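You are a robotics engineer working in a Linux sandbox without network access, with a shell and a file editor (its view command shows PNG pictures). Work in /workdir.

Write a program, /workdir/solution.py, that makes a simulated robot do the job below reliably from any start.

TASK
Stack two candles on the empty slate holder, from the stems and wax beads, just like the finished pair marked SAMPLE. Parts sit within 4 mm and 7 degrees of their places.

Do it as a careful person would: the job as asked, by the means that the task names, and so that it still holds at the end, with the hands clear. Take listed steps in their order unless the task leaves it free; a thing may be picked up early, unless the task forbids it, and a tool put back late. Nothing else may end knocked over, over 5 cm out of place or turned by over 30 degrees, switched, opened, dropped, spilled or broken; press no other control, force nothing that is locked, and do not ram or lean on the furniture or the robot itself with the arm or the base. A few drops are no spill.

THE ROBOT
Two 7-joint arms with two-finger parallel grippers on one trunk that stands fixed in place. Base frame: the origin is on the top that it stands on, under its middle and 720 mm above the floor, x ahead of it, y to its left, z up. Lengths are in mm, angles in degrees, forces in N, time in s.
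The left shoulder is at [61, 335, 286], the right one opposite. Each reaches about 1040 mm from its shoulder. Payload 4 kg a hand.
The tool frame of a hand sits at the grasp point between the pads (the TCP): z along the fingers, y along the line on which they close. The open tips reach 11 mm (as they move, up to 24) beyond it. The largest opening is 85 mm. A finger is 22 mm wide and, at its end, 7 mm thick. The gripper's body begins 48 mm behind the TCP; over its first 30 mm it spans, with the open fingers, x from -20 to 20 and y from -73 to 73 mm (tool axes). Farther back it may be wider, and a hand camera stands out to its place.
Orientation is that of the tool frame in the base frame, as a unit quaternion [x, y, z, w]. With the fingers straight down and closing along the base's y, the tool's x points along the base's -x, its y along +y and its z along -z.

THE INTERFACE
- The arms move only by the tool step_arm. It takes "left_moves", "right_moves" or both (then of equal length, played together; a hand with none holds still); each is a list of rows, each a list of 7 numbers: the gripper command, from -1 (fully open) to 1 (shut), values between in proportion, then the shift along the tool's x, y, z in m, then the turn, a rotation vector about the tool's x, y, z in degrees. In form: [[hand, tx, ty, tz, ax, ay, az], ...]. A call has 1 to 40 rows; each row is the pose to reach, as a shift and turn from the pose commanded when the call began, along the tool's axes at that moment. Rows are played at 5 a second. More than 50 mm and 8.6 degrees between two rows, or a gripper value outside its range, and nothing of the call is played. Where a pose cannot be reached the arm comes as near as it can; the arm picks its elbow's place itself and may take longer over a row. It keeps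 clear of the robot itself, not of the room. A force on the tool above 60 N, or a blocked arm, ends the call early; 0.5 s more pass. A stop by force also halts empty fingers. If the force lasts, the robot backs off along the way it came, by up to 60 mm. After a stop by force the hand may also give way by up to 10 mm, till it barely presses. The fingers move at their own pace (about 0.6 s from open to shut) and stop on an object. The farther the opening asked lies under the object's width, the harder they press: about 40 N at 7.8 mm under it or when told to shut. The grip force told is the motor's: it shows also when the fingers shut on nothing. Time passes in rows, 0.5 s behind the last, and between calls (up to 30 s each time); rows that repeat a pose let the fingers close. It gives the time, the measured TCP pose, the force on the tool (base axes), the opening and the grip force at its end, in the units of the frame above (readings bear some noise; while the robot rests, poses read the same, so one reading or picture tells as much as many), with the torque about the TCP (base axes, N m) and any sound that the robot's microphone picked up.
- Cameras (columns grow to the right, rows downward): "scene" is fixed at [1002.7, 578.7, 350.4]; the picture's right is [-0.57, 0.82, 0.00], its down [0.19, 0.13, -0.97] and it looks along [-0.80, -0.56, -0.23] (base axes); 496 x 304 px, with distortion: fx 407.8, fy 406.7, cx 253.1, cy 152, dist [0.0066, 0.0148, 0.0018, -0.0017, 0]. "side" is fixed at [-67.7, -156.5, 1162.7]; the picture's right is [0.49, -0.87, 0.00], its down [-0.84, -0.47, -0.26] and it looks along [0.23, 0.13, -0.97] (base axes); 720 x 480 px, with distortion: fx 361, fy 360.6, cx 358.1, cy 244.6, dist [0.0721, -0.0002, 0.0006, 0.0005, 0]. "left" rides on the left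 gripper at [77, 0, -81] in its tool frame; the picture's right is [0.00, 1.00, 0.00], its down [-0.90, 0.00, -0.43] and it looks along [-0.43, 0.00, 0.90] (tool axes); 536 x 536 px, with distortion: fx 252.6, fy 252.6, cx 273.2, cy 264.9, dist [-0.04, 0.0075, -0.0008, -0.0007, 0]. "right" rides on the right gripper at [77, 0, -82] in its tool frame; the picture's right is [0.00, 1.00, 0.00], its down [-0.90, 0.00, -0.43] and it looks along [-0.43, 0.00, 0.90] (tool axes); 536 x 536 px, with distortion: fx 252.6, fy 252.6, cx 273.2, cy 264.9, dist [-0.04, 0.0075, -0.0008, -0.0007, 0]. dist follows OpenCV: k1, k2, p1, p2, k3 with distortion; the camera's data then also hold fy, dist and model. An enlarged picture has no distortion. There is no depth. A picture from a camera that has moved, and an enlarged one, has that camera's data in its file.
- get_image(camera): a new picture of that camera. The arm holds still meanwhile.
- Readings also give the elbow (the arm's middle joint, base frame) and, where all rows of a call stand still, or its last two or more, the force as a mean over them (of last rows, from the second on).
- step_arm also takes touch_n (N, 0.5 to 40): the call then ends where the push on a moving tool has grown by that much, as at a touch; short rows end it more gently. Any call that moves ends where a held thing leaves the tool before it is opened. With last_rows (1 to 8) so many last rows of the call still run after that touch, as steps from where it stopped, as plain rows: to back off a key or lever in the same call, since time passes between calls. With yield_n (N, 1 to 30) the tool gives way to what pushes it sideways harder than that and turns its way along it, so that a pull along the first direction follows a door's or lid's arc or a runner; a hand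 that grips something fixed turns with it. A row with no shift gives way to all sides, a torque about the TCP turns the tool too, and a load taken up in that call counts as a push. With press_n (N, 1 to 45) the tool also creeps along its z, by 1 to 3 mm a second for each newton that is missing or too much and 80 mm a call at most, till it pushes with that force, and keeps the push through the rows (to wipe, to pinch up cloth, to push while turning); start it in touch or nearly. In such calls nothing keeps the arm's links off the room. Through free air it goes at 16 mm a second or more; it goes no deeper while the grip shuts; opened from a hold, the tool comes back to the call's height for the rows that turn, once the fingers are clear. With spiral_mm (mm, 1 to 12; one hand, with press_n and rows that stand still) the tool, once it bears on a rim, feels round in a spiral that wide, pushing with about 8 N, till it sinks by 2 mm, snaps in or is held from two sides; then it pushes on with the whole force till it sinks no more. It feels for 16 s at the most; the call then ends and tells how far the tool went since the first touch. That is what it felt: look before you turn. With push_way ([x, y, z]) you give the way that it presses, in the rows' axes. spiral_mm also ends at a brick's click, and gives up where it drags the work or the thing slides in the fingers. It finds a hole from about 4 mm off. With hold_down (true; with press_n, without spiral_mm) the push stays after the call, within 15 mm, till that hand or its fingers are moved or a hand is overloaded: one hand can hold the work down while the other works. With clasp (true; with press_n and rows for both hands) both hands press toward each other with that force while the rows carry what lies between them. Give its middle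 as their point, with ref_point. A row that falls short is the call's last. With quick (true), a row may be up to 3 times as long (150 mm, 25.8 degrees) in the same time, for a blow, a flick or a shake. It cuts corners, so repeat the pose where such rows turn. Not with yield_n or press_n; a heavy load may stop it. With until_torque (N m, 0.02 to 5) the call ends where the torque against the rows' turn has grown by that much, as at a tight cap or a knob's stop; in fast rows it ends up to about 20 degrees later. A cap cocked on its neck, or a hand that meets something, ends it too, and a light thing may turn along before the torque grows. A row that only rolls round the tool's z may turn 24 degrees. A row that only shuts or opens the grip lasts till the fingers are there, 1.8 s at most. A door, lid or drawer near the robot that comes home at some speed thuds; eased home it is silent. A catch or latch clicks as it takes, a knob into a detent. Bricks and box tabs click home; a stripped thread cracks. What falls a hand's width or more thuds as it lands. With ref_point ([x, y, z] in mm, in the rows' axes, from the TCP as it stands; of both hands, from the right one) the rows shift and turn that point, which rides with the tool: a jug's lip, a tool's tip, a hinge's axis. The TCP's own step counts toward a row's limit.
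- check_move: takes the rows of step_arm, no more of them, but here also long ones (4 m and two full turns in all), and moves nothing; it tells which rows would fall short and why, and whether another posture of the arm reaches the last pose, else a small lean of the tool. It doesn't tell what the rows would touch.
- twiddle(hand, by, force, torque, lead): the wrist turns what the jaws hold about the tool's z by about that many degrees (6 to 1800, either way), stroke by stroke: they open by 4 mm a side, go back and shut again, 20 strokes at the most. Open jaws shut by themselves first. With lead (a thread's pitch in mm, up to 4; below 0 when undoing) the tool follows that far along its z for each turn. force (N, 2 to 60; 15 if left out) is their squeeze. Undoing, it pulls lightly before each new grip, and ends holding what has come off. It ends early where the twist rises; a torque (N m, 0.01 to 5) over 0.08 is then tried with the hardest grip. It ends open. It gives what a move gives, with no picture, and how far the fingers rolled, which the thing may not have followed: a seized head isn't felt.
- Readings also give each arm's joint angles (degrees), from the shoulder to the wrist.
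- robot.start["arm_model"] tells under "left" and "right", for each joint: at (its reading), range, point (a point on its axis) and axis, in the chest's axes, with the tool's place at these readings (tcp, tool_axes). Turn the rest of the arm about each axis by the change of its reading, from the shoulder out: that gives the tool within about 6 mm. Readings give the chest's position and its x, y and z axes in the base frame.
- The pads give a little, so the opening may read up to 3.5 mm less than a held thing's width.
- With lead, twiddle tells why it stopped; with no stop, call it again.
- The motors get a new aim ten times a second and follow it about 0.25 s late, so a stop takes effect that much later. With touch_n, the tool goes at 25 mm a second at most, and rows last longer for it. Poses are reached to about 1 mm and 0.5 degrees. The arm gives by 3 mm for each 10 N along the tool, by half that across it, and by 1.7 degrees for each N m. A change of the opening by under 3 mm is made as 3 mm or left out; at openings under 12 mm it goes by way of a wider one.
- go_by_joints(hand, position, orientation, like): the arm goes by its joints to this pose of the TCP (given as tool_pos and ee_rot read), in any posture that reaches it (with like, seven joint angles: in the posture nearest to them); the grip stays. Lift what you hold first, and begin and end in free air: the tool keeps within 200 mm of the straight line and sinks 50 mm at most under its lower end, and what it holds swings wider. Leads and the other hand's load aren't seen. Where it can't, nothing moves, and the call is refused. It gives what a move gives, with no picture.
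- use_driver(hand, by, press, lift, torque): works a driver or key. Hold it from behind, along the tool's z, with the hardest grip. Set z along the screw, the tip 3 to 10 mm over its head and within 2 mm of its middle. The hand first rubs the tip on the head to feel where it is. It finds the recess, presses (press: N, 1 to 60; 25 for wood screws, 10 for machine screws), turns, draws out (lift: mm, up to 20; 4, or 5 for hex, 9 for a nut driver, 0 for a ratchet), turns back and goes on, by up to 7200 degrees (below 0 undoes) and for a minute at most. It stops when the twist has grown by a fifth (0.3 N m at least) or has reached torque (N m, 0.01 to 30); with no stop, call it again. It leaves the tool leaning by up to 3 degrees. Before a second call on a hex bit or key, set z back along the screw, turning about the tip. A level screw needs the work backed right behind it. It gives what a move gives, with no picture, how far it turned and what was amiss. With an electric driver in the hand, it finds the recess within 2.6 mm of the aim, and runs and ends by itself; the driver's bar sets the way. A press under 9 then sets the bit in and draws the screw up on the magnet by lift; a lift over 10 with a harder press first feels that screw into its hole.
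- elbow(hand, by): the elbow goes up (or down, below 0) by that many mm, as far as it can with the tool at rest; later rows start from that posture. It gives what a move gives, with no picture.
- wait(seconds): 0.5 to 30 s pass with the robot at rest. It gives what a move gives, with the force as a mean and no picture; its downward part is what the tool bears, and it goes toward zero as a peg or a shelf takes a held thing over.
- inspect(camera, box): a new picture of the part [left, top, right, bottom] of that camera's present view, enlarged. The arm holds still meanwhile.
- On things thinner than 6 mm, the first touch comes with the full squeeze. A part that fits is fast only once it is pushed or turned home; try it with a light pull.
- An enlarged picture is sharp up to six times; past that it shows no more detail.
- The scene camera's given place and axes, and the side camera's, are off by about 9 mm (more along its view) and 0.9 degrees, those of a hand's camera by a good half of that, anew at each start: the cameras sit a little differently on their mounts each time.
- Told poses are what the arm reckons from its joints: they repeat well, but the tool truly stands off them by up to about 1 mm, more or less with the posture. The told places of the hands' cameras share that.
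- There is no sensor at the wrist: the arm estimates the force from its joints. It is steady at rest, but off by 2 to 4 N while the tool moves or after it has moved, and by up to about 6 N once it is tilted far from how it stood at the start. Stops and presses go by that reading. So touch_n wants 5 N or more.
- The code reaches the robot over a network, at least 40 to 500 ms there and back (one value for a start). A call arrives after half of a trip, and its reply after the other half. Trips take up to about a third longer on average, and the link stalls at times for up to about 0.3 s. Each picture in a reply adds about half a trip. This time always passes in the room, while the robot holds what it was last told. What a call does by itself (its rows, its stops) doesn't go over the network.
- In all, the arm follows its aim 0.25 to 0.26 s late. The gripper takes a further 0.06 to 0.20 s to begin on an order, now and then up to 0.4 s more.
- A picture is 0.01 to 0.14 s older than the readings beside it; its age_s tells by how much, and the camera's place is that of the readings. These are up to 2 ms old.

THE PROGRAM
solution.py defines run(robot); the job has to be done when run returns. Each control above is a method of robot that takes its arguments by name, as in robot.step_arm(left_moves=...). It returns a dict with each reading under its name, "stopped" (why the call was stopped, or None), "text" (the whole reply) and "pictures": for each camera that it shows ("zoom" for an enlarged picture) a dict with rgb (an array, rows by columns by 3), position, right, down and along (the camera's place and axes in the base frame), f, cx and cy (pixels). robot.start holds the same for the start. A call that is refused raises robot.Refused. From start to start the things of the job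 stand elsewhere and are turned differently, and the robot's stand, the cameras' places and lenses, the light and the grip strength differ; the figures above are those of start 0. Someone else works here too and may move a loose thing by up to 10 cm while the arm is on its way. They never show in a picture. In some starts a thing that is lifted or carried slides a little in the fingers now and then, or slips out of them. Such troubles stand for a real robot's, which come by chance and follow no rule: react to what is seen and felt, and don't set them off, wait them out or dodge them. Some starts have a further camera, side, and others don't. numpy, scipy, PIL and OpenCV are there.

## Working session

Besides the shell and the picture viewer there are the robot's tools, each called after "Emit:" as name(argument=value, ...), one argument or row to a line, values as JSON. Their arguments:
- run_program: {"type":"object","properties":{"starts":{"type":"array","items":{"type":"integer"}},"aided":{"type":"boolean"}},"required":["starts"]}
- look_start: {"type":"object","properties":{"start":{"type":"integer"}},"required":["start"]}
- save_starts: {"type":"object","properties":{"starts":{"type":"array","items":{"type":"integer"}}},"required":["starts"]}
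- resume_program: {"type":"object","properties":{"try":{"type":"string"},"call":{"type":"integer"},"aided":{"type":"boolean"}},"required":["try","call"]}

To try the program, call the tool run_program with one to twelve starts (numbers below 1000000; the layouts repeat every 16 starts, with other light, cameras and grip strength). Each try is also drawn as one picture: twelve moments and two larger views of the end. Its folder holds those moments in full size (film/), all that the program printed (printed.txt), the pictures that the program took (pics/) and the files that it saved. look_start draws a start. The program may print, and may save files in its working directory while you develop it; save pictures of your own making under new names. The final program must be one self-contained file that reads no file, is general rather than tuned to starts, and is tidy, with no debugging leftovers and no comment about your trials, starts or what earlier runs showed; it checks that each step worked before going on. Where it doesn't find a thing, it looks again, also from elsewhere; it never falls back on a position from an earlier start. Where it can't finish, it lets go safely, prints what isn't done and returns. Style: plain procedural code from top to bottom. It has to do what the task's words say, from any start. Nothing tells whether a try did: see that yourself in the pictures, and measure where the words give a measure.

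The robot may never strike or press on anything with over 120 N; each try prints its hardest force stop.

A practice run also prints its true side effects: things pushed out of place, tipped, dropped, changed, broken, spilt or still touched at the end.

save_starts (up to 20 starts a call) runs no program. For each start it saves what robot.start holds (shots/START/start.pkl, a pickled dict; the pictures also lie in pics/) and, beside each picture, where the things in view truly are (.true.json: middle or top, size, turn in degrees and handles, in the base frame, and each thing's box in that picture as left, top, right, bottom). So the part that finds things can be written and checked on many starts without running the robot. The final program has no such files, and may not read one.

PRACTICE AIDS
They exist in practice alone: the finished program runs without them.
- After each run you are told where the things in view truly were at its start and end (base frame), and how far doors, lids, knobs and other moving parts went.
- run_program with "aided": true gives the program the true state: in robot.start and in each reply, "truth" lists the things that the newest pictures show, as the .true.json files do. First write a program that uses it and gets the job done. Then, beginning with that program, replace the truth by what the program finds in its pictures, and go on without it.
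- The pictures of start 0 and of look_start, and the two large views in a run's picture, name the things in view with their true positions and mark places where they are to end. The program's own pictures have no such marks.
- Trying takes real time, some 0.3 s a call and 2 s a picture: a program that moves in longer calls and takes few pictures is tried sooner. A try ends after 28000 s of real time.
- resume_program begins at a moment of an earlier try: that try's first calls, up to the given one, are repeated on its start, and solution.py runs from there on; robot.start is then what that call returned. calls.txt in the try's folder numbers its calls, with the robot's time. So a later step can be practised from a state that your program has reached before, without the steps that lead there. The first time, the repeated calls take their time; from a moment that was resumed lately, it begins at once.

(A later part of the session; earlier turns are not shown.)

```bash
cd /workdir && cat src/30_see* src/35_find*
```

```text
# ---------------------------------------------------------------- pictures

def make_view(job, hand, picture):
    """A picture without distortion or colour cast, with its camera's data."""
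    rgb = np.asarray(picture["rgb"], np.float32) / 255
    if "dist" in picture:
        lens = np.array([[picture["f"], 0, picture["cx"]], [0, picture["fy"], picture["cy"]], [0, 0, 1]])
        square = np.array([[picture["f"], 0, picture["cx"]], [0, picture["f"], picture["cy"]], [0, 0, 1]])
        maps = cv2.initUndistortRectifyMap(lens, np.array(picture["dist"], float), None, square, rgb.shape[1::-1], cv2.CV_32FC1)
        rgb = cv2.remap(rgb, *maps, cv2.INTER_CUBIC, borderMode=cv2.BORDER_REPLICATE).clip(0, 1)
        hue, strength, value = cv2.split(cv2.cvtColor(cv2.blur(rgb, (5, 5)), cv2.COLOR_RGB2HSV))
        table = (abs(hue - 120) < 45) & (abs(strength - 0.18) < 0.11) & (value > 0.3)
        if table.mean() > 0.03:
            job["gain"][hand] = TABLE_COLOUR / np.median(rgb[table], 0)
    rgb = np.minimum(rgb * job["gain"][hand], job["gain"][hand].min()).astype(np.float32)
    view = dict(hand=hand, f=picture["f"], middle=np.array([picture["cx"], picture["cy"]]), slack=0.0, maps={},
                told=(np.array(picture["position"], float), np.column_stack([picture[key] for key in ("right", "down", "along")])),
                hsv=cv2.cvtColor(cv2.GaussianBlur(rgb, (0, 0), 0.8), cv2.COLOR_RGB2HSV),
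                lab=cv2.GaussianBlur(cv2.cvtColor(rgb / 1.5, cv2.COLOR_RGB2Lab), (0, 0), 0.6))
    set_mount(view, job["mount_error"][hand])
    view["free"] = np.ones(rgb.shape[:2], np.float32)
    p, R = tool_pose(job, hand)
    return behind(view, [p + part @ R.T for part in hand_parts(opening_of(job, hand))])


def behind(view, bodies):
    """The view without what these convex bodies cover."""
    free = view["free"].copy()
    for corners in bodies:
        cv2.fillConvexPoly(free, cv2.convexHull(project(view, corners).clip(-9999, 9999).astype(np.int32)), 0)
    return dict(view, free=free)


def body_of(thing, spare=0.0):
    """Points all round a bead or a stem."""
    profile = [(radius + spare, z + np.sign(z) * spare) for radius, z in PROFILES[thing["kind"]]]
    return thing["centre"] + revolved(profile) @ thing["axes"].T


def take_view(job, hand):
    return make_view(job, hand, call(job, "get_image", camera=hand)["pictures"][hand])


def take_zoom(job, view, points):
    """An enlarged picture of the part of a view that holds the points."""
    pixels, size = project(view, points), len(view["free"]) - 1
    pixels = pixels.clip(0, size)
    half = np.clip(np.ptp(pixels, axis=0).max() / 2 + 8, 45, size / 2)
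    middle = np.clip((pixels.min(0) + pixels.max(0)) / 2, half, size - half)
    reply = call(job, "inspect", camera=view["hand"], box=[int(x) for x in (*(middle - half), *(middle + half))])
    return make_view(job, view["hand"], reply["pictures"]["zoom"])


def hand_parts(opening):
    """The parts of the hand that its camera sees, as corners of convex bodies."""
    gap, tip = opening / 2, tip_reach(opening)
    pad = box(12, 4.5, tip - 39, tip + 1) + [0, gap + 3.5, 0]
    bone = np.vstack([box(9, 5, tip - 39, tip - 14) + [0, gap + 9, 0], box(15, 9, tip - 50, tip - 36) + [0, gap + 15, 0]])
    link = np.vstack([box(21, 18, tip - 50, tip - 43) + [0, gap + 14, 0], box(24, 34, -100, -85) + [0, 41, 0]])
    return [part * [1, side, 1] for part in (pad, bone, link) for side in (-1, 1)] + [box(25, 40, -100, -48)]


def set_mount(view, error):
    """Corrects the told camera by the mount's error: a shift and a rotation vector in the camera's axes."""
    eye, axes = view["told"]
    view["eye"], view["axes"] = eye + axes @ error[:3], axes @ Rotation.from_rotvec(error[3:], degrees=True).as_matrix()


def project(view, points):
    local = (points - view["eye"]) @ view["axes"]
    return view["middle"] + view["f"] * local[..., :2] / np.maximum(local[..., 2:], 1)


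def cast(view, pixel, z):
    """The point at a height that a pixel shows."""
    way = view["axes"] @ np.append((pixel - view["middle"]) / view["f"], 1)
    return view["eye"] + way * (z - view["eye"][2]) / min(way[2], -0.05)


def sample(image, pixels):
    """The image at rows of pixels; zero outside of it."""
    return cv2.remap(image, np.clip(pixels, -9, 9999).astype(np.float32), None, cv2.INTER_LINEAR)


def likeness(view, colour):
    """For each pixel, from 0 to 1, how well it fits a colour of the palette."""
    if colour not in view["maps"]:
        hue, strength, value = cv2.split(view["hsv"])
        hues, strengths, values = PALETTE[colour]
        off_hue = abs((hue - np.mean(hues) + 180) % 360 - 180) - (hues[1] - hues[0]) / 2
        off = [off_hue * np.clip(strength - 0.05, 0, 0.25) / 2]
        off += [np.maximum(low - x, x - high) / 0.08 for x, (low, high) in ((strength, strengths), (value, values))]
        view["maps"][colour] = (1 - np.maximum.reduce(off)).clip(0, 1).astype(np.float32)
    return view["maps"][colour]


# ---------------------------------------------------------------- fitting shapes to edges

def ring(radius, z, count=48, x=0.0):
    """Points and tangents of a level circle."""
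    angles = np.arange(count) * 2 * np.pi / count
    cos, sin, zero = np.cos(angles), np.sin(angles), np.zeros(count)
    return np.column_stack([x + radius * cos, radius * sin, zero + z, -sin, cos, zero])


def revolved(profile):
    return np.vstack([ring(1.0014 * radius, z)[:, :3] for radius, z in profile])


def box(long, wide, bottom, top):
    return np.array([[x, y, z] for x in (-long, long) for y in (-wide, wide) for z in (bottom, top)], float)


def outline(points, eye, count):
    """Evenly spread points and tangents on the outline of a convex body, as seen from the eye."""
    local = (points - eye) @ frame_of(unit(eye - points.mean(0)))
    flat = local[:, :2] / np.maximum(-local[:, 2:], 1) * 1000
    hull = cv2.convexHull(flat.astype(np.float32), returnPoints=False)[:, 0]
    loop = np.append(hull, hull[0])
    way = np.append(0, np.cumsum(norm(np.diff(flat[loop], axis=0)) + 1e-9))
    at = (np.arange(count) + 0.5) / count * way[-1]
    k = np.searchsorted(way, at) - 1
    along = points[loop[k + 1]] - points[loop[k]]
    return np.hstack([points[loop[k]] + along * ((at - way[k]) / (way[k + 1] - way[k]))[:, None], unit(along)])


def contours(thing, eye, fine):
    """The edges that a thing shows to an eye in its own frame, in groups: points with tangents, and colour if an outline."""
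    if thing["kind"] == "board":
        return [(outline(box(*BOARD, 0, BOARD_TOP), eye, 120), "board")]
    if thing["kind"] == "holder":
        groups = [(outline(box(SLATE[0] - 0.3, SLATE[1] - 0.3, 1, SLATE_TOP - 1), eye, 110), "slate")]
        for x, parts in zip((-SOCKET_X, SOCKET_X), thing["stacks"]):
            radii = [SOCKET_RADIUS, 6.0][:max(2 - len(parts), 0)]
            groups += [(np.vstack([ring(radius, SOCKET_TOP, 24, x) for radius in radii]), None)] if radii else []
        return groups
    if thing["kind"] == "stem":
        body = [(STEM_RADIUS, thing["hidden"] - STEM_LENGTH / 2)] + PROFILES["stem"][1:]
        groups = [(outline(revolved(body), eye, 90), "pale cream" if bearing(thing) == "lying" else "cream")]
        return groups + [(np.vstack([ring(*body[-1], 16), ring(1.0, STEM_LENGTH / 2, 10)]), None)] * int(fine)
    profile, up = PROFILES[thing["kind"]], np.sign(eye[2])
    groups = [(outline(revolved(profile), eye, 72), thing["name"])]
    profile = profile[::-1] if up > 0 else profile
    z, rim = profile[0][1], profile[int(thing["kind"] == "disc")]
    if abs(eye[2] - z) > 0.3 * norm(eye) and not fine:
        groups.append((ring(BORE, z, 28), None))
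    elif abs(eye[2] - z) > 0.3 * norm(eye):
        face = [ring(BORE + 1, z, 28), ring(BORE, z - up, 28)] + [ring(*rim, 36)] * (thing["kind"] != "saucer")
        far = ring(BORE, up - z, 40)
        crossing = far[:, :2] + (eye[:2] - far[:, :2]) * 2 * (z - up) / (eye[2] - far[0, 2])
        far = far[norm(crossing) < BORE - 0.5]
        groups += [(np.vstack(face), None)] + [(far, None)] * (len(far) > 8)
    return groups


def find_edges(view, pixels, normals, free, colour, reach):
    """Along each normal: the way in pixels to the edge that best agrees with the others, and its contrast."""
    half = round(3.5 * reach) + 4
    steps = np.arange(-half - 5, half + 6) / 2
    lines = pixels[:, None] + normals[:, None] * steps[:, None]
    lab = sum(sample(view["lab"], lines + normals[:, None, ::-1] * [k, -k]) for k in (-1, 0, 1)) / 3
    contrast = norm(lab[:, 6:-4] - lab[:, 4:-6] + lab[:, 7:-3] - lab[:, 3:-7]) / 2
    peak = (contrast >= np.roll(contrast, 1, 1)) & (contrast > np.roll(contrast, -1, 1))
    worth = (peak * contrast ** 2 / (contrast ** 2 + 6) * (1 + contrast / 60) * free[:, None]).astype(np.float32)
    if colour:
        like = sample(likeness(view, colour), lines)
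        worth *= 0.4 + np.maximum(like[:, :-10] - like[:, 10:], 0)
    grid = np.linspace(-1, 1, 11)
    shifts = np.stack(np.meshgrid(grid, grid, [-0.3, -0.15, 0, 0.15, 0.3]), -1).reshape(-1, 3)
    expected = 2 * reach * (shifts[:, :2] @ normals.T + shifts[:, 2:]) + half
    blur, rows = max(0.35 * reach, 1.2), np.arange(len(pixels))
    spread = cv2.GaussianBlur(worth, (0, 1), blur)
    votes = spread[rows, expected.round().astype(int)].sum(1) * (1 - 0.12 * (shifts ** 2 @ [1, 1, 8]))
    near = worth * np.exp(-((np.arange(2 * half + 1) - expected[votes.argmax(), :, None]) / (2 * blur)) ** 2)
    k = near[:, 1:-1].argmax(1) + 1
    before, top, after = (contrast[rows, k + i] for i in (-1, 0, 1))
    way = (k - half + np.clip(0.5 * (after - before) / np.maximum(2 * top - before - after, 1e-6), -0.5, 0.5)) / 2
    return way, top * (near[rows, k] > 0.01)


def fit(views, thing, freedom, reach, pivot=0.0):
    """The thing, moved till its contours lie on edges, with the share of them that do.

    Freedom is how far it may be off along x, y, z (mm) and about them (degrees); reach is how far edges are sought (mm).
    The fit also allows for edges that bleed, and for views that are off by their slack (mm)."""
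    freedom = np.array([*freedom, 0.4, 0.8, *np.repeat([view["slack"] for view in views], 2)])
    thing, moved = dict(thing), np.zeros(len(freedom))
    for span in np.append(np.geomspace(reach, 0.4, 6), 0.4):
        centre, axes = thing["centre"], thing["axes"]
        hinge, rows, found = centre + axes[:, 2] * pivot, [], ([], [])
        for k, view in enumerate(views):
            scale = view["f"] / max((centre - view["eye"]) @ view["axes"][:, 2], 40)
            width, slip = np.clip(span * scale, 1.6, 30), scale * np.eye(2 * len(views))[2 * k:2 * k + 2]
            view = dict(view, middle=view["middle"] + slip @ (moved * freedom)[8:])
            for edge, colour in contours(thing, (view["eye"] - centre) @ axes, scale > 2.6):
                at, inner = centre + edge[:, :3] @ axes.T, int(colour is None)
                pixels, local = project(view, at), (at - view["eye"]) @ view["axes"]
                normals = unit(project(view, at + 0.1 * edge[:, 3:] @ axes.T) - pixels)[:, ::-1] * [-1, 1]
                free = sample(view["free"], pixels[None])[0] > 0.99
                way, contrast = find_edges(view, pixels + normals * (moved * freedom)[6 + inner], normals, free, colour, width)
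                pull = np.column_stack([normals, -(normals * local[:, :2]).sum(1) / local[:, 2]]) @ view["axes"].T
                pull *= view["f"] / local[:, 2:]
                bleed = np.tile(np.eye(2)[inner], (len(at), 1))
                change = np.column_stack([pull, np.radians(np.cross(at - hinge, pull)), bleed, normals @ slip, way]) / width
                rows.append(np.column_stack([change, np.clip((contrast - 0.5) / 2, 0, 1)]))
                found[inner].append(np.where(free, (contrast > 1.2) & (abs(way) < max(0.9, 0.25 * scale)), np.nan))
        rows, step = np.vstack(rows), 0 * moved
        J, way = rows[:, :-2] * freedom, rows[:, -2]
        for spread in (2.0, 1.0, 0.6, 0.4, 0.4):
            weight = 4 * rows[:, -1] / (1 + ((way - J @ step) / spread) ** 2) ** 2
            step = np.linalg.solve((J.T * weight) @ J + np.eye(len(step)), (J.T * weight) @ way - moved)
        moved += step
        spin = Rotation.from_rotvec((step * freedom)[3:6], degrees=True).as_matrix()
        thing.update(centre=hinge + spin @ (centre - hinge) + (step * freedom)[:3], axes=spin @ axes)
    outer, inner = (np.concatenate(flags + [[]]) for flags in found)
    shares = [np.nanmean(flags) for flags in (outer, inner) if np.isfinite(flags).sum() > 9] or [0.0]
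    coloured, free = sum(colour_share(view, thing) for view in views)
    return dict(thing, seen=np.isfinite(outer).mean(), outer=shares[0], inner=shares[-1], colour=coloured / max(free, 1))


def turned_about(thing, hinge, spin):
    return dict(thing, centre=hinge + spin @ (thing["centre"] - hinge), axes=spin @ thing["axes"])


def leanings(thing, degrees, count, pivot=0.0):
    """The thing leaning by so much towards several sides, about a point on its axis."""
    hinge = thing["centre"] + thing["axes"][:, 2] * pivot
    return [turned_about(thing, hinge, turn(thing["axes"] @ side[:3], degrees)) for side in ring(1.0, 0.0, count)]


def colour_share(view, thing):
    """How much of what shows of a thing has its colour."""
    edge, colour = contours(thing, (view["eye"] - thing["centre"]) @ thing["axes"], False)[0]
    if thing["kind"] == "stem":
        points = np.linspace(thing["hidden"] - STEM_LENGTH / 2 + 3, PROFILES["stem"][1][1], 20)[None, :, None] * UP
    else:
        points = np.array([0.55, 0.8])[:, None, None] * edge[:, :3]
    pixels = project(view, thing["centre"] + points @ thing["axes"].T)
    free = sample(view["free"], pixels)
    return np.array([(sample(likeness(view, colour), pixels) * free).sum(), free.sum()])


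def grade(thing):
    return thing["outer"] + thing["inner"] + 0.5 * thing["colour"]


def trusted(thing):
    """Whether a fit has found enough of the thing's edges and colour."""
    least = LEAST_SHARES.get(thing["kind"], LEAST_SHARES["bead"])
    return all(thing[key] > share for key, share in zip(("seen", "outer", "inner", "colour"), least))


def best_fit(views, guesses, freedom, reach, pivot=0.0):
    """The best of the fits from several guesses, or None if none can be trusted."""
    fits = []
    for guess in guesses:
        fits.append(fit(views, guess, freedom, reach, pivot))
        if trusted(fits[-1]) and min(fits[-1]["outer"], fits[-1]["inner"] + 0.4 * (guess["kind"] == "stem")) > 0.85:
            break
    return max(filter(trusted, fits), key=grade, default=None)


# ---------------------------------------------------------------- finding things

def from_above(view, image, z):
    """The image laid onto the level grid at a height."""
    lens = np.array([[view["f"], 0, view["middle"][0]], [0, view["f"], view["middle"][1]], [0, 0, 1]])
    plane = view["axes"].T @ np.column_stack([[CELL, 0, 0], [0, CELL, 0], np.append(GRID[0, 0], z) - view["eye"]])
    laid = cv2.warpPerspective(image * view["free"], lens @ plane, GRID.shape[1::-1], flags=cv2.INTER_LINEAR | cv2.WARP_INVERSE_MAP)
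    cells = np.arange(len(GRID), dtype=np.float32)
    return laid * (plane[2, 0] * cells + plane[2, 1] * cells[:, None] + plane[2, 2] > 20)


def match_footprint(image, long, wide, rounding, heading=0.0, border=12.0):
    """How well a footprint is filled and its border is empty, at each place of the grid."""
    size = int((np.hypot(long, wide) + rounding + border) / CELL)
    steps = np.arange(-size, size + 1) * CELL
    x, y = np.moveaxis(np.stack(np.meshgrid(steps, steps), -1) @ turn(UP, heading)[:2, :2], 2, 0)
    out = np.hypot(np.maximum(abs(x) - long, 0), np.maximum(abs(y) - wide, 0)) - rounding
    inside, around = out <= 0, (out > 3) & (out < border)
    return cv2.filter2D(image, -1, (inside / inside.sum() - around / around.sum()).astype(np.float32))


def peaks(score, count, least, spacing):
    """The best places of the grid on the table, with their cells."""
    score, found = score * ON_TABLE, []
    while len(found) < count and score.max() > least:
        cell = np.unravel_index(score.argmax(), score.shape)
        found.append((GRID[cell], cell))
        score = score * (norm(GRID - GRID[cell]) > spacing)
    return found


def new_thing(name, kind, place, z, axes=np.eye(3), **more):
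    return dict(name=name, kind=kind, centre=np.append(place[:2], z), axes=axes, **more)


def by_sample(job, view, place):
    """Whether the line of sight to a place passes through a candle of the sample."""
    line = np.array([cast(view, project(view, place), z)[:2] for z in np.arange(SOCKET_TOP, CANDLE_TOP, 8)])
    return any(norm(line - candle["place"]).min() < 26 for candle in job["sample"])


def spot_bead(job, view, name):
    """The bead of this colour, standing about upright anywhere in the view, or None."""
    radius, height = SIZES[KINDS[name]]
    score = match_footprint(from_above(view, likeness(view, name), 0.7 * height + 3), 0, 0, radius, border=14)
    fits = []
    for place, _ in peaks(score, 3, 0.2, 25):
        guess = new_thing(name, KINDS[name], place, height / 2 + 3)
        rough = fit([view], guess, [20, 20, 3, 10, 10, 0], 8)
        if rough["outer"] > 0.5 and rough["colour"] > 0.25 and not by_sample(job, view, guess["centre"]):
            fits.append(best_fit([view], [rough] + leanings(guess, 15, 4), [20, 20, 3, 10, 10, 0], 4))
    return max(filter(None, fits), key=grade, default=None)


def spot_slabs(job, views, kind, count, **more):
    """The best boards or slate holders in the views together."""
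    colour, half, z = ("board", BOARD, BOARD_TOP) if kind == "board" else ("slate", SLATE, SLATE_TOP)
    laid = sum(from_above(view, likeness(view, colour), z) for view in views)
    laid /= np.maximum(sum(from_above(view, 1.0, z) for view in views), 1)
    headings = np.arange(0, 180, 6)
    scores = np.array([match_footprint(laid, *half, 0, heading) for heading in headings])
    guesses = [new_thing(kind, kind, place, 0, turn(UP, headings[scores[:, row, column].argmax()]), **more)
               for place, (row, column) in peaks(scores.max(0), count + 2, 0.25, 2 * half[1])]
    fits = [fit(shown(views, guess), guess, [20, 20, 1, 0, 0, 8], 10) for guess in guesses if shown(views, guess)]
    fits = [slab for slab in fits if trusted(slab) and not any(norm(slab["centre"][:2] - candle["place"]) < 85 for candle in job["sample"])]
    return sorted(fits, key=grade, reverse=True)[:count]


def shown(views, thing):
    """The views with a free line of sight to a good part of the thing."""
    half = dict(board=BOARD, holder=SLATE).get(thing["kind"], (0, 0))
    points = thing["centre"] + np.array([[x * half[0], y * half[1], 0] for x in (-0.8, -0.3, 0.3, 0.8) for y in (-0.8, 0.8)]) @ thing["axes"].T

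    def free_share(view):
        lines = points[:, None] + UP * 20 + (view["eye"] - points)[:, None] * np.linspace(0, 0.9, 15)[:, None]
        clear = gap_to_frame(np.concatenate([lines, np.zeros((len(points), 15, 1))], 2)) > 0
        return (clear * sample(view["free"], project(view, points)[None])[0]).mean()

    return [view for view in views if free_share(view) > 0.35]


def sockets_of(holder):
    return holder["centre"] + np.array([[-SOCKET_X, 0, SOCKET_TOP], [SOCKET_X, 0, SOCKET_TOP]]) @ holder["axes"].T


def spot_columns(views, colours, share, radius, count, least):
    """Places where something tall stands, with no colour counted for more than a share of its height."""
    heights, laid, seen = np.arange(42, 140, 12), 0, 1
    for view in views:
        for colour in colours:
            laid = laid + np.minimum(np.mean([from_above(view, likeness(view, colour), z) for z in heights], 0), share)
        seen = seen + from_above(view, 1.0, 90)
    return [place for place, _ in peaks(match_footprint(laid / seen, 0, 0, radius, border=radius + 10), count, least, 60)]


def spot_stems(views):
    """The stems that stand in the boards' blocks."""
    guesses = [new_thing("stem", "stem", place, BOARD_TOP + STEM_LENGTH / 2, hidden=BLOCK_TOP - BOARD_TOP)
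               for place in spot_columns(views, ["cream"], 1, STEM_RADIUS, 4, 0.12)]
    fits = [fit(shown(views, guess), guess, [10, 10, 0.5, 1, 1, 0], 6) for guess in guesses if len(shown(views, guess)) > 1]
    return sorted(filter(trusted, fits), key=grade, reverse=True)


def spot_clutter(views, known):
    """Blocks around whatever else covers the table, and the cells where the table is bare."""
    bare = np.max([from_above(view, likeness(view, "table"), 0) for view in views], 0) > 0.5
    seen = sum(from_above(view, 1.0, 0) for view in views) > 0.5
    cells = np.concatenate([GRID, np.zeros(GRID.shape[:2] + (2,))], 2)[:, :, None]
    covered = (seen & ~bare & (gap_to_blocks(cells, known) > 25)).astype(np.uint8)
    covered = cv2.morphologyEx(covered, cv2.MORPH_OPEN, np.ones((5, 5), np.uint8))
    count, labels = cv2.connectedComponents(covered)
    blocks = []
    for patch in (labels == label for label in range(1, count)):
        if ON_TABLE[patch].all() and 800 < patch.sum() * CELL ** 2 < 80000:
            middle, size, heading = cv2.minAreaRect(GRID[patch].astype(np.float32))
            blocks.append([*middle, heading, size[0] / 2, size[1] / 2, 5, 0, CLUTTER_TOP])
    return blocks, bare


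def agreeing(sightings):
    """The largest group of sightings (view, thing) that put the thing in one place; of equals, the latest."""
    groups = [[one for one in sightings if norm(one[1]["centre"] - thing["centre"]) < 22] for _, thing in sightings[::-1]]
    return max(groups, key=len, default=[])


def calibrate(job, sightings):
    """Finds how the hand cameras sit on their mounts, from sightings (view, mark, pixel, height, its tolerance)."""
    marks = sorted({sighting[1] for sighting in sightings})
    guesses = [np.median([cast(view, pixel, z) for view, name, pixel, z, _ in sightings if name == mark], 0) for mark in marks]
    views = {id(view): view for view, *_ in sightings}.values()

    def misses(x):
        for view in views:
            set_mount(view, x[:6] if view["hand"] == "left" else x[6:12])
        places = dict(zip(marks, x[12:].reshape(-1, 3)))
        rows = [[*(project(view, places[mark]) - pixel) / 0.7, (places[mark][2] - z) / tolerance]
                for view, mark, pixel, z, tolerance in sightings]
        return np.append(rows, x[:12] / np.tile([6, 6, 6, 0.6, 0.6, 0.6], 2))

    x = np.concatenate([job["mount_error"]["left"], job["mount_error"]["right"], *guesses])
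    for loss in ("soft_l1", "cauchy"):
        x = least_squares(misses, x, loss=loss, f_scale=1.5, xtol=1e-4).x
    job["mount_error"] = dict(left=x[:6], right=x[6:12])
```

```bash
cd /workdir && cat src/36_sample* src/40_plan* src/50_survey*
```

```text
# ---------------------------------------------------------------- reading the sample

def bead_shown(views, name, feet):
    """How clearly the slanted views show a bead's rim in its colour, for each of the places of its foot."""
    profile, height = np.array(PROFILES[KINDS[name]]), SIZES[KINDS[name]][1]
    levels = np.linspace(-4, 4, 3) - 5 * (KINDS[name] in ("drum", "cone"))
    radii, shares = np.interp(levels, profile[:, 1], profile[:, 0]), [np.zeros(len(feet))] * 2
    for view in views:
        way = view["eye"] - feet.mean(0)
        if angle_between(way, UP) > 27:
            sides = turn(UP, np.array([-50.0, -25, 0, 25, 50, -90, 90])) @ unit(way * [1, 1, 0])
            points = sides[:, None] * (radii + np.array([0, 0, 0, 0, 0, 5, 5])[:, None])[..., None] + UP * (levels[:, None] + height / 2)
            like = sample(likeness(view, name + " flank") * view["free"], project(view, feet[:, None] + points.reshape(-1, 3)))
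            shares.append(np.maximum(like[:, :15].mean(1) - like[:, 15:].mean(1), 0))
    return np.sort(shares, 0)[-2:].mean(0)


def stack_readings(views, place):
    """For each set of beads that fills a stem: its worth, order, place and weakest bead, for a candle near a place."""
    steps = np.arange(-15, 16, 3.0)
    feet = np.append(place, SOCKET_TOP) + np.stack(np.meshgrid(steps, steps, [0]), -1).reshape(-1, 3)
    total = sum(SIZES[kind][1] for kind in KINDS.values())
    shown, readings = {}, {}
    layer = {frozenset(): (np.zeros(len(feet)), np.ones(len(feet)), np.zeros((len(feet), 0), str))}
    while layer:
        higher = {}
        for names, (worth, weakest, order) in layer.items():
            z = stack_height(names)
            if z >= total - STACK_ROOM:
                k = worth.argmax()
                readings[names] = dict(worth=worth[k], weakest=weakest[k], order=list(map(str, order[k])), place=feet[k, :2])
            for name in set(KINDS) - names:
                if z + SIZES[KINDS[name]][1] > STACK_ROOM:
                    continue
                if (name, z) not in shown:
                    shown[name, z] = bead_shown(views, name, feet + UP * z)
                new = (worth + np.sqrt(shown[name, z]), np.minimum(weakest, shown[name, z]), np.column_stack([order, [name] * len(feet)]))
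                old = higher.get(names | {name}, new)
                better = new[0] > old[0]
                higher[names | {name}] = tuple(np.where(better, a.T, b.T).T for a, b in zip(new, old))
        layer = higher
    return readings


def stack_height(names):
    return sum(SIZES[KINDS[name]][1] for name in names)


def read_pair(views, places):
    """The two candles, among the places, that together show every bead once."""
    readings = [stack_readings(views, place) for place in places]
    pairs = [(one[names], two[frozenset(KINDS) - names]) for k, one in enumerate(readings) for two in readings[:k] for names in one]
    pairs = [pair for pair in pairs if abs(norm(pair[0]["place"] - pair[1]["place"]) - 2 * SOCKET_X) < 25]
    return max(pairs, key=lambda pair: pair[0]["worth"] + pair[1]["worth"], default=None)


# ---------------------------------------------------------------- what stands where

def carried_by(thing, p, R):
    """A thing of the tool's frame in the base frame."""
    return dict(thing, centre=p + R @ thing["centre"], axes=R @ thing["axes"])


def seen_from(thing, p, R):
    """A thing of the base frame in the tool's frame."""
    return carried_by(thing, -R.T @ p, R.T)


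def end_of(thing, side):
    """The middle of a thing's foot (-1) or top (1)."""
    return thing["centre"] + thing["axes"][:, 2] * side * SIZES[thing["kind"]][1] / 2


def tilt_of(thing):
    return angle_between(thing["axes"][:, 2], UP)


def heading_of(way):
    return np.degrees(np.arctan2(way[1], way[0]))


def seated(holder, k, names):
    """The last of these parts in its place on a socket, where the first is the stem."""
    place = sockets_of(holder)[k]
    if len(names) == 1:
        hidden = SOCKET_TOP - SOCKET_FLOOR + stack_height(holder["stacks"][k][1:])
        return new_thing(names[0], "stem", place, SOCKET_FLOOR + STEM_LENGTH / 2, hidden=hidden)
    return new_thing(names[-1], KINDS[names[-1]], place, SOCKET_TOP + stack_height(names[1:-1]) + stack_height(names[-1:]) / 2)


def candle_parts(holder, k):
    names = holder["stacks"][k]
    return [seated(holder, k, names[:count + 1]) for count in range(len(names))]


def thing_balls(thing):
    """A bead or stem as balls, in the frame that it is given in."""
    radius, height = SIZES[thing["kind"]]
    ball = min(radius, height / 2)
    middles = np.outer(np.linspace(-67, 67, 12), UP) if thing["kind"] == "stem" else ring(radius - ball, 0, 8)[:, :3]
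    return np.column_stack([thing["centre"] + middles @ thing["axes"].T, np.full(len(middles), ball + 1)])


def thing_block(thing, spare=0.0):
    radius, height = SIZES[thing["kind"]]
    (x, y, z), axis = thing["centre"], thing["axes"][:, 2]
    half_high = height / 2 * abs(axis[2]) + radius * norm(axis[:2])
    return [x, y, heading_of(axis), height / 2 * norm(axis[:2]), 0, radius + spare, z - half_high, z + half_high]


def slab_block(slab, half, top):
    return [*slab["centre"][:2], heading_of(slab["axes"][:, 0]), *half, 0, 0, top]


def over(slab, half, places, margin=0.0):
    return (abs((places[..., :2] - slab["centre"][:2]) @ slab["axes"][:2, :2]) + margin < half).all(-1)


def obstacles(job, without=()):
    """All known things as blocks, but for those named."""
    blocks, holder = list(job["fixtures"]), job["holder"]
    for board in job["boards"]:
        blocks += [slab_block(carried_by(block, board["centre"], board["axes"]), (18, 18), BLOCK_TOP) for block in board["blocks"]]
    if holder:
        blocks += [slab_block(holder, SLATE, SLATE_TOP)]
        blocks += [[*socket[:2], 0, 0, 0, SOCKET_RADIUS, 0, SOCKET_TOP] for socket in sockets_of(holder)]
        parts = candle_parts(holder, 0) + candle_parts(holder, 1)
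        blocks += [thing_block(part, STEM_PLAY if part["kind"] == "stem" else 2) for part in parts if part["name"] not in without]
    return blocks + [thing_block(thing) for name, thing in job["things"].items() if name not in without]


def ground(job):
    """The table, the slate and the boards, which finger tips may come very close to."""
    slabs = [slab_block(job["holder"], SLATE, SLATE_TOP + 2)] + [slab_block(board, BOARD, BOARD_TOP) for board in job["boards"]]
    return [[0, 0, 0, 3000, 3000, 0, -50, 0]] + slabs


# ---------------------------------------------------------------- planning grasps, placings and views

def quality(own, things):
    """1 for ample room, 0 for the least that will do, below 0 for too little."""
    return np.minimum(np.minimum((own - 7) / 20, (things - 2) / 9), 1)


def rooms_along(job, hand, ways, R, balls, blocks):
    """Postures at the start of each way (its index and the joint angles), and the room they have up to each of its places."""
    arm = job["arms"][hand]
    index, start = postures(arm, ways[:, 0], R)
    room = np.full((len(index), ways.shape[1]), -9.0)
    rods = arm_rods(job, other(hand), parked(job, other(hand)))
    blocks = [block for block in blocks if norm(block[:2] - ways[0, -1, :2]) < 420 + block[3]]
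    alive, q, least = np.arange(len(index)), start, np.ones(len(index))
    for k in range(ways.shape[1]):
        if not len(alive):
            break
        q, good = follow(arm, q, ways[index[alive], k], R[index[alive]], 3 if k else 0)
        least = np.minimum.reduce([least, quality(*gaps(arm, q, balls, blocks, rods)), 0.6 + joint_room(arm, q) / 10])
        good &= least > 0
        alive, q, least = alive[good], q[good], least[good]
        room[alive, k] = least
    return index, start, room


def effort(job, hand, q, start=None):
    """A small cost for long ways and strained postures."""
    start = joints(job, hand) if start is None else start
    strain = (abs(q[..., 2]) + abs(q[..., 4])) / 1200 + np.maximum(abs(q[..., 0]) - 100, 0) / 150
    return norm((q - start) * JOINT_WEIGHT) / 900 + strain


def bearing(thing):
    return "lying" if tilt_of(thing) > 35 else "stem" if thing["kind"] == "stem" else "bead"


def ways_up(thing):
    """The thing, and the same with its other end for its top where that is just as good."""
    either = thing["kind"] not in ("stem", "cone") and tilt_of(thing) > 55
    return [thing] + [dict(thing, axes=thing["axes"] * [1, -1, -1])] * int(either)


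def grasp_points(thing, lean):
    """Where a thing's middle may lie in the tool frame: for each spot on it a list with the firmest hold first."""
    kind = thing["kind"]
    radius, height = SIZES[kind]
    axes, tip = hand_axes(0.0, lean), tip_reach(2 * radius)
    corner = np.array([-np.sign(lean) * 7.5, 0, tip - 3.5])
    if kind == "stem" and bearing(thing) == "lying":
        across = np.sign(lean) * axes[0]
        return np.array([[corner * [-1, 1, 1] - across * depth - axes[2] * spot for depth in (5, 2.5, 1, 0, -2, -5)] for spot in (45, 25, 0)])
    if kind == "stem":
        return np.array([[[0, 0, tip - depth] - axes[2] * 42 for depth in (13, 7, 3.5)]])
    if abs(lean) > 90:
        return np.array([[[0, 0, tip - depth] + axes[2] * 8 * (kind == "cone") for depth in (11, 7, 4)]])
    levels = {"cone": [1.0, 2.5], "ball": [2.5, 5, 8], "drum": [2.5, 5, 8]}.get(kind, [1.5, 3.5, 6])
    ahead = np.sign(lean) * np.interp(abs(lean), [0, 20, 45, 60], [7.5, 3, 0, -2])
    return np.array([[corner + axes.T @ [ahead, 0, height / 2 - level - 3.5] for level in levels]])


def plan_grasp(job, hand, thing, lean, near=None):
    """The best grasp of a thing at this lean from its axis, if asked one near a given grasp; or None."""
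    width = 2 * SIZES[thing["kind"]][0]
    opening = width + (20 if bearing(thing) == "stem" else 13)
    points = grasp_points(thing, lean)
    spot, heading = (a.ravel() for a in np.meshgrid(np.arange(len(points)), np.arange(0, 360, 10.0)))
    R = frame_of(thing["axes"][:, 2]) @ hand_axes(heading, np.full(len(spot), lean))
    hold = np.full(len(R), -1)
    for k in reversed(range(points.shape[1])):
        p = thing["centre"] - np.einsum("nij,nj->ni", R, points[spot, k])
        hold[np.minimum(*(gap_to_blocks(placed(hand_balls(w), p, R), ground(job)) for w in (opening, width))) > 0.4] = k
    if near is not None:
        hold[(np.degrees(Rotation.from_matrix(near["R"].T @ R).magnitude()) > 16) | (spot != near["spot"])] = -1
    R, spot, hold = R[hold >= 0], spot[hold >= 0], hold[hold >= 0]
    if not len(R):
        return None
    p = thing["centre"] - np.einsum("nij,nj->ni", R, points[spot, hold])
    ways = p[:, None] + np.outer([75, 50, 25, 10, 0], UP)
    index, start, room = rooms_along(job, hand, ways, R, hand_balls(opening), obstacles(job, [thing["name"]]))
    if not len(index) or room[:, -1].max() < 0:
        return None
    swing = abs(start[:, 0] - heading_of(job["holder"]["centre"] - job["arms"][hand]["point"][0]))
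    worth = room[:, -1] - 0.2 * (hold + spot)[index] - effort(job, hand, start) - np.maximum(swing - 100, 0) / 150
    k = worth.argmax()
    i = index[k]
    return dict(hand=hand, lean=lean, spot=spot[i], start=ways[i, 0], end=p[i], R=R[i], posture=start[k], opening=opening,
                thing=thing, held=seen_from(thing, p[i], R[i]), room=room[k, -1], worth=worth[k])


def plan_placing(job, hand, held, place, rise, aside, without=(), stem=None, posture=None):
    """The best way to lower a held thing upright to a place, from this much higher up and aside; or None.

    Along a stem it may be let go a little above its place, where the hand has no room to go on."""
    R = turn(UP, np.arange(0, 360, 7.5)) @ held["axes"].T
    p = place - R @ held["centre"]
    drops = [24.0, 12.0, 6.0, 0.0] if stem else [0.0]
    rises = np.array([rise, *np.linspace(rise, drops[0], 4)[:-1], *drops])
    ways = p[:, None] + np.outer(rises, UP)
    ways[:, 0] -= aside * unit(R[:, :, 0] * [1, 1, 0])
    balls = hand_balls(2 * SIZES[held["kind"]][0] + 12)
    index, start, room = rooms_along(job, hand, ways, R, balls, obstacles(job, without))
    if stem:
        touching = gap_to_blocks(placed(balls, ways[0], R[:1]), [thing_block(stem)]) < 3
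        room[:, np.cumsum(touching) > 0] = -9
    worth = np.where((room > 0) & (rises <= drops[0]), room - rises / 50 - effort(job, hand, start, posture)[:, None], -9)
    if not len(index) or worth.max() == -9:
        return None
    k, end = np.unravel_index(worth.argmax(), worth.shape)
    return dict(start=ways[index[k], 0], end=ways[index[k], end], R=R[index[k]], posture=start[k], drop=rises[end], room=room[k, end], worth=worth[k, end])


def plan_seating(job, hand, held, k, posture=None):
    """The best way to bring a held part to its place on a socket, starting where the camera sees past it."""
    names = job["holder"]["stacks"][k]
    seat = seated(job["holder"], k, names + [held["name"]])
    if not names:
        return plan_placing(job, hand, held, seat["centre"], SOCKET_TOP - SOCKET_FLOOR + 22, 22, posture=posture)
    rise, stem = CANDLE_TOP + 14 - end_of(seat, -1)[2], seated(job["holder"], k, names[:1])
    return plan_placing(job, hand, held, seat["centre"], rise, 55, names, stem, posture)


def route_cost(job, grasp, placing):
    """The cost of carrying a part from a grasp to a placing; without a clear path it is endless."""
    hand, balls = grasp["hand"], np.vstack([hand_balls(grasp["opening"]), thing_balls(grasp["held"])])
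    path = find_path(job, hand, grasp["posture"], placing["posture"], balls, parked(job, other(hand)), True)
    return np.inf if path is None else min(carrying_cost(job["arms"][hand], path[None])[0] / 1000, 1)


def plan_transfer(job, name, k):
    """The best grasp from which a part can be seated on a socket, or None."""
    best, most = None, -9
    for rank, lean in enumerate(LEANS[bearing(job["things"][name])]):
        for grasp in [plan_grasp(job, hand, thing, lean) for hand in HANDS for thing in ways_up(job["things"][name])]:
            placing = grasp and plan_seating(job, grasp["hand"], grasp["held"], k, grasp["posture"])
            if placing:
                worth = min(grasp["room"], placing["room"]) - placing["drop"] / 30 + (grasp["worth"] + placing["worth"]) / 2 - rank / 12
                worth -= route_cost(job, grasp, placing) if worth > most else 0
                best, most = (grasp, worth) if worth > most else (best, most)
        if most > 1.1:
            break
    return best


def plan_view(job, hand, target, distance, heading, slant):
    """The worth of the best posture with a free view of the target from about this heading and slant, and the posture."""
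    arm, (mount, mount_axes) = job["arms"][hand], job["mounts"][hand]
    sight = mount_axes @ unit([0, -0.12, 1])
    turns, slants = (a.ravel() for a in np.meshgrid(np.arange(-180, 180, 15.0), [-16.0, -8, 0, 8, 16]))
    R = hand_axes(heading + turns, slant + slants - np.degrees(np.arctan2(sight[0], sight[2])))
    eye = target - R @ sight * distance
    index, q = postures(arm, eye - R @ mount, R)
    if not len(index):
        return -9, None
    rods = arm_rods(job, other(hand), parked(job, other(hand)))
    own, things = gaps(arm, q, carried_balls(job, hand), obstacles(job), rods)
    line = target + (eye[index] - target)[:, None] * np.linspace(0.1, 1, 14)[:, None]
    line = np.concatenate([line, np.zeros(line.shape[:2] + (1,))], 2)
    points = forward(arm, q)[2]
    in_sight = np.minimum(gap_to_frame(line), gap_to_rod(line, points[:, 1], points[:, 3], 50))
    worth = np.minimum(in_sight, 60) / 100 - abs(turns[index]) / 120 - abs(slants[index]) / 50 - effort(job, hand, q)
    worth[(np.minimum(own, things) < 33) | (in_sight < 12) | (joint_room(arm, q) < 4)] = -9
    return worth.max(), q[worth.argmax()]


# ---------------------------------------------------------------- surveying the table

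def sight_all(job, views):
    """For each bead and the holder, the views that agree on where it is."""
    for view in views:
        if "things" not in view:
            found = [spot_bead(job, view, name) for name in KINDS] + spot_slabs(job, [view], "holder", 1, stacks=[[], []])
            view["things"] = {thing["name"]: dict(thing, pixel=project(view, thing["centre"]), ends=project(view, sockets_of(thing)))
                              for thing in found if thing}
        for thing in view["things"].values():
            thing["centre"] = cast(view, thing["pixel"], thing["centre"][2])
    return {name: agreeing([(view, view["things"][name]) for view in views
                            if name in view["things"] and not by_sample(job, view, view["things"][name]["centre"])])
            for name in [*KINDS, "holder"]}


def calibrate_on(job, views):
    sightings, groups = [], sight_all(job, views)
    for name in KINDS:
        sightings += [(view, name, bead["pixel"], SIZES[bead["kind"]][1] / 2 + 3, 6) for view, bead in groups[name]]
    for view, holder in groups["holder"]:
        ends = holder["ends"][::1 if holder["axes"][:, 0] @ groups["holder"][0][1]["axes"][:, 0] > 0 else -1]
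        sightings += [(view, "socket %d" % k, pixel, SOCKET_TOP, 0.7) for k, pixel in enumerate(ends)]
    if sightings:
        calibrate(job, sightings)
    for view in views:
        set_mount(view, job["mount_error"][view["hand"]])


def read_sample(views):
    """The sample's two candles with their orders and places, or an empty list."""
    pair = read_pair(views, spot_columns(views, [name for name in KINDS if name != "white"], 0.22, 12, 5, 0.05)) or []
    for candle in pair:
        name = candle["order"][-1]
        top = new_thing(name, KINDS[name], candle["place"], SOCKET_TOP + stack_height(candle["order"]) - SIZES[KINDS[name]][1] / 2)
        if shown(views, top):
            candle["place"] = fit(shown(views, top), top, [15, 15, 0.5, 0, 0, 0], 12)["centre"][:2]
    return list(pair)


def look_at(job, target, distance, heading, slant, hands=HANDS):
    """A list with a view of the target from about this heading and slant; empty where no hand can get one."""
    plans = [(*plan_view(job, hand, np.array(target, float), distance, heading, slant), hand) for hand in hands]
    for worth, posture, hand in sorted(plans, key=lambda plan: -plan[0]):
        if worth > -9 and park(job, other(hand)) and travel(job, hand, posture):
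            return [take_view(job, hand)]
    return []


def sweep_aims(turned):
    """The sweep over the table, with its headings turned by so much."""
    return [(target, distance, heading + turned, slant) for _, target, distance, heading, slant in SWEEP]


def map_table(job, views):
    """Enters all that the views agree on, and gives the places that need another look (None if unknown)."""
    groups, doubts = sight_all(job, views), []
    for name, group in groups.items():
        if len(group) < 2:
            doubts.append(group[0][1]["centre"] if group else None)
        if group:
            guesses = sorted((thing for _, thing in group), key=tilt_of)
            freedom = [20, 20, 1, 0, 0, 5] if name == "holder" else [20, 20, 4, 6, 6, 0]
            job["things"][name] = best_fit([view for view, _ in group], guesses[:3], freedom, 7) or guesses[0]
    job["holder"] = job["things"].pop("holder", None)
    job["boards"] = spot_slabs(job, views, "board", 2, blocks=[])
    stems = spot_stems(views)[:2]
    for name, stem in zip(STEMS, stems):
        job["things"][name] = dict(stem, name=name)
        for board in job["boards"]:
            if over(board, BOARD, stem["centre"]):
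                block = new_thing("block", "block", stem["centre"], 0, board["axes"])
                board["blocks"] = [seen_from(block, board["centre"], board["axes"])]
    return doubts + [None] * (4 - len(stems) - len(job["boards"]))


def survey(job):
    """Looks the table over till the sample is read and every part is found; tells whether they are."""
    views = [view for hand, *aim in SWEEP for view in look_at(job, *aim, hands=[hand])]
    for turned in (70, -70, 180, None):
        calibrate_on(job, views)
        job["sample"] = read_sample(views)
        doubts = map_table(job, views)
        aims = [(place, 330, heading, 14) for place in doubts if place is not None for heading in (0, 120, 240)]
        unclear = [candle["place"] for candle in job["sample"] if candle["weakest"] < 0.1]
        if turned is None or not (doubts or unclear or not job["sample"]):
            break
        aims += [([*place, 90], 330, heading + turned / 3, 52) for place in unclear for heading in (130, 190)]
        if not job["sample"] or any(place is None for place in doubts):
            aims += sweep_aims(turned)
        views += [view for aim in aims for view in look_at(job, *aim)]
    if not (job["sample"] and job["holder"]) or min(candle["weakest"] for candle in job["sample"]) < 0.03:
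        return False
    one, two = (candle["place"] for candle in job["sample"])
    line = [*(one + two) / 2, heading_of(two - one)]
    job["fixtures"] = [[*line, *SLATE, 4, 0, SLATE_TOP], [*line, SOCKET_X, 0, 38, 0, CANDLE_TOP + 3]]
    clutter, job["bare"] = spot_clutter(views, FRAME_BLOCKS + obstacles(job) + ground(job)[1:])
    job["fixtures"] += clutter
    candles = job["sample"][::1 if job["holder"]["axes"][:2, 0] @ (two - one) > 0 else -1]
    job["orders"] = [candle["order"] for candle in candles]
    return True
```

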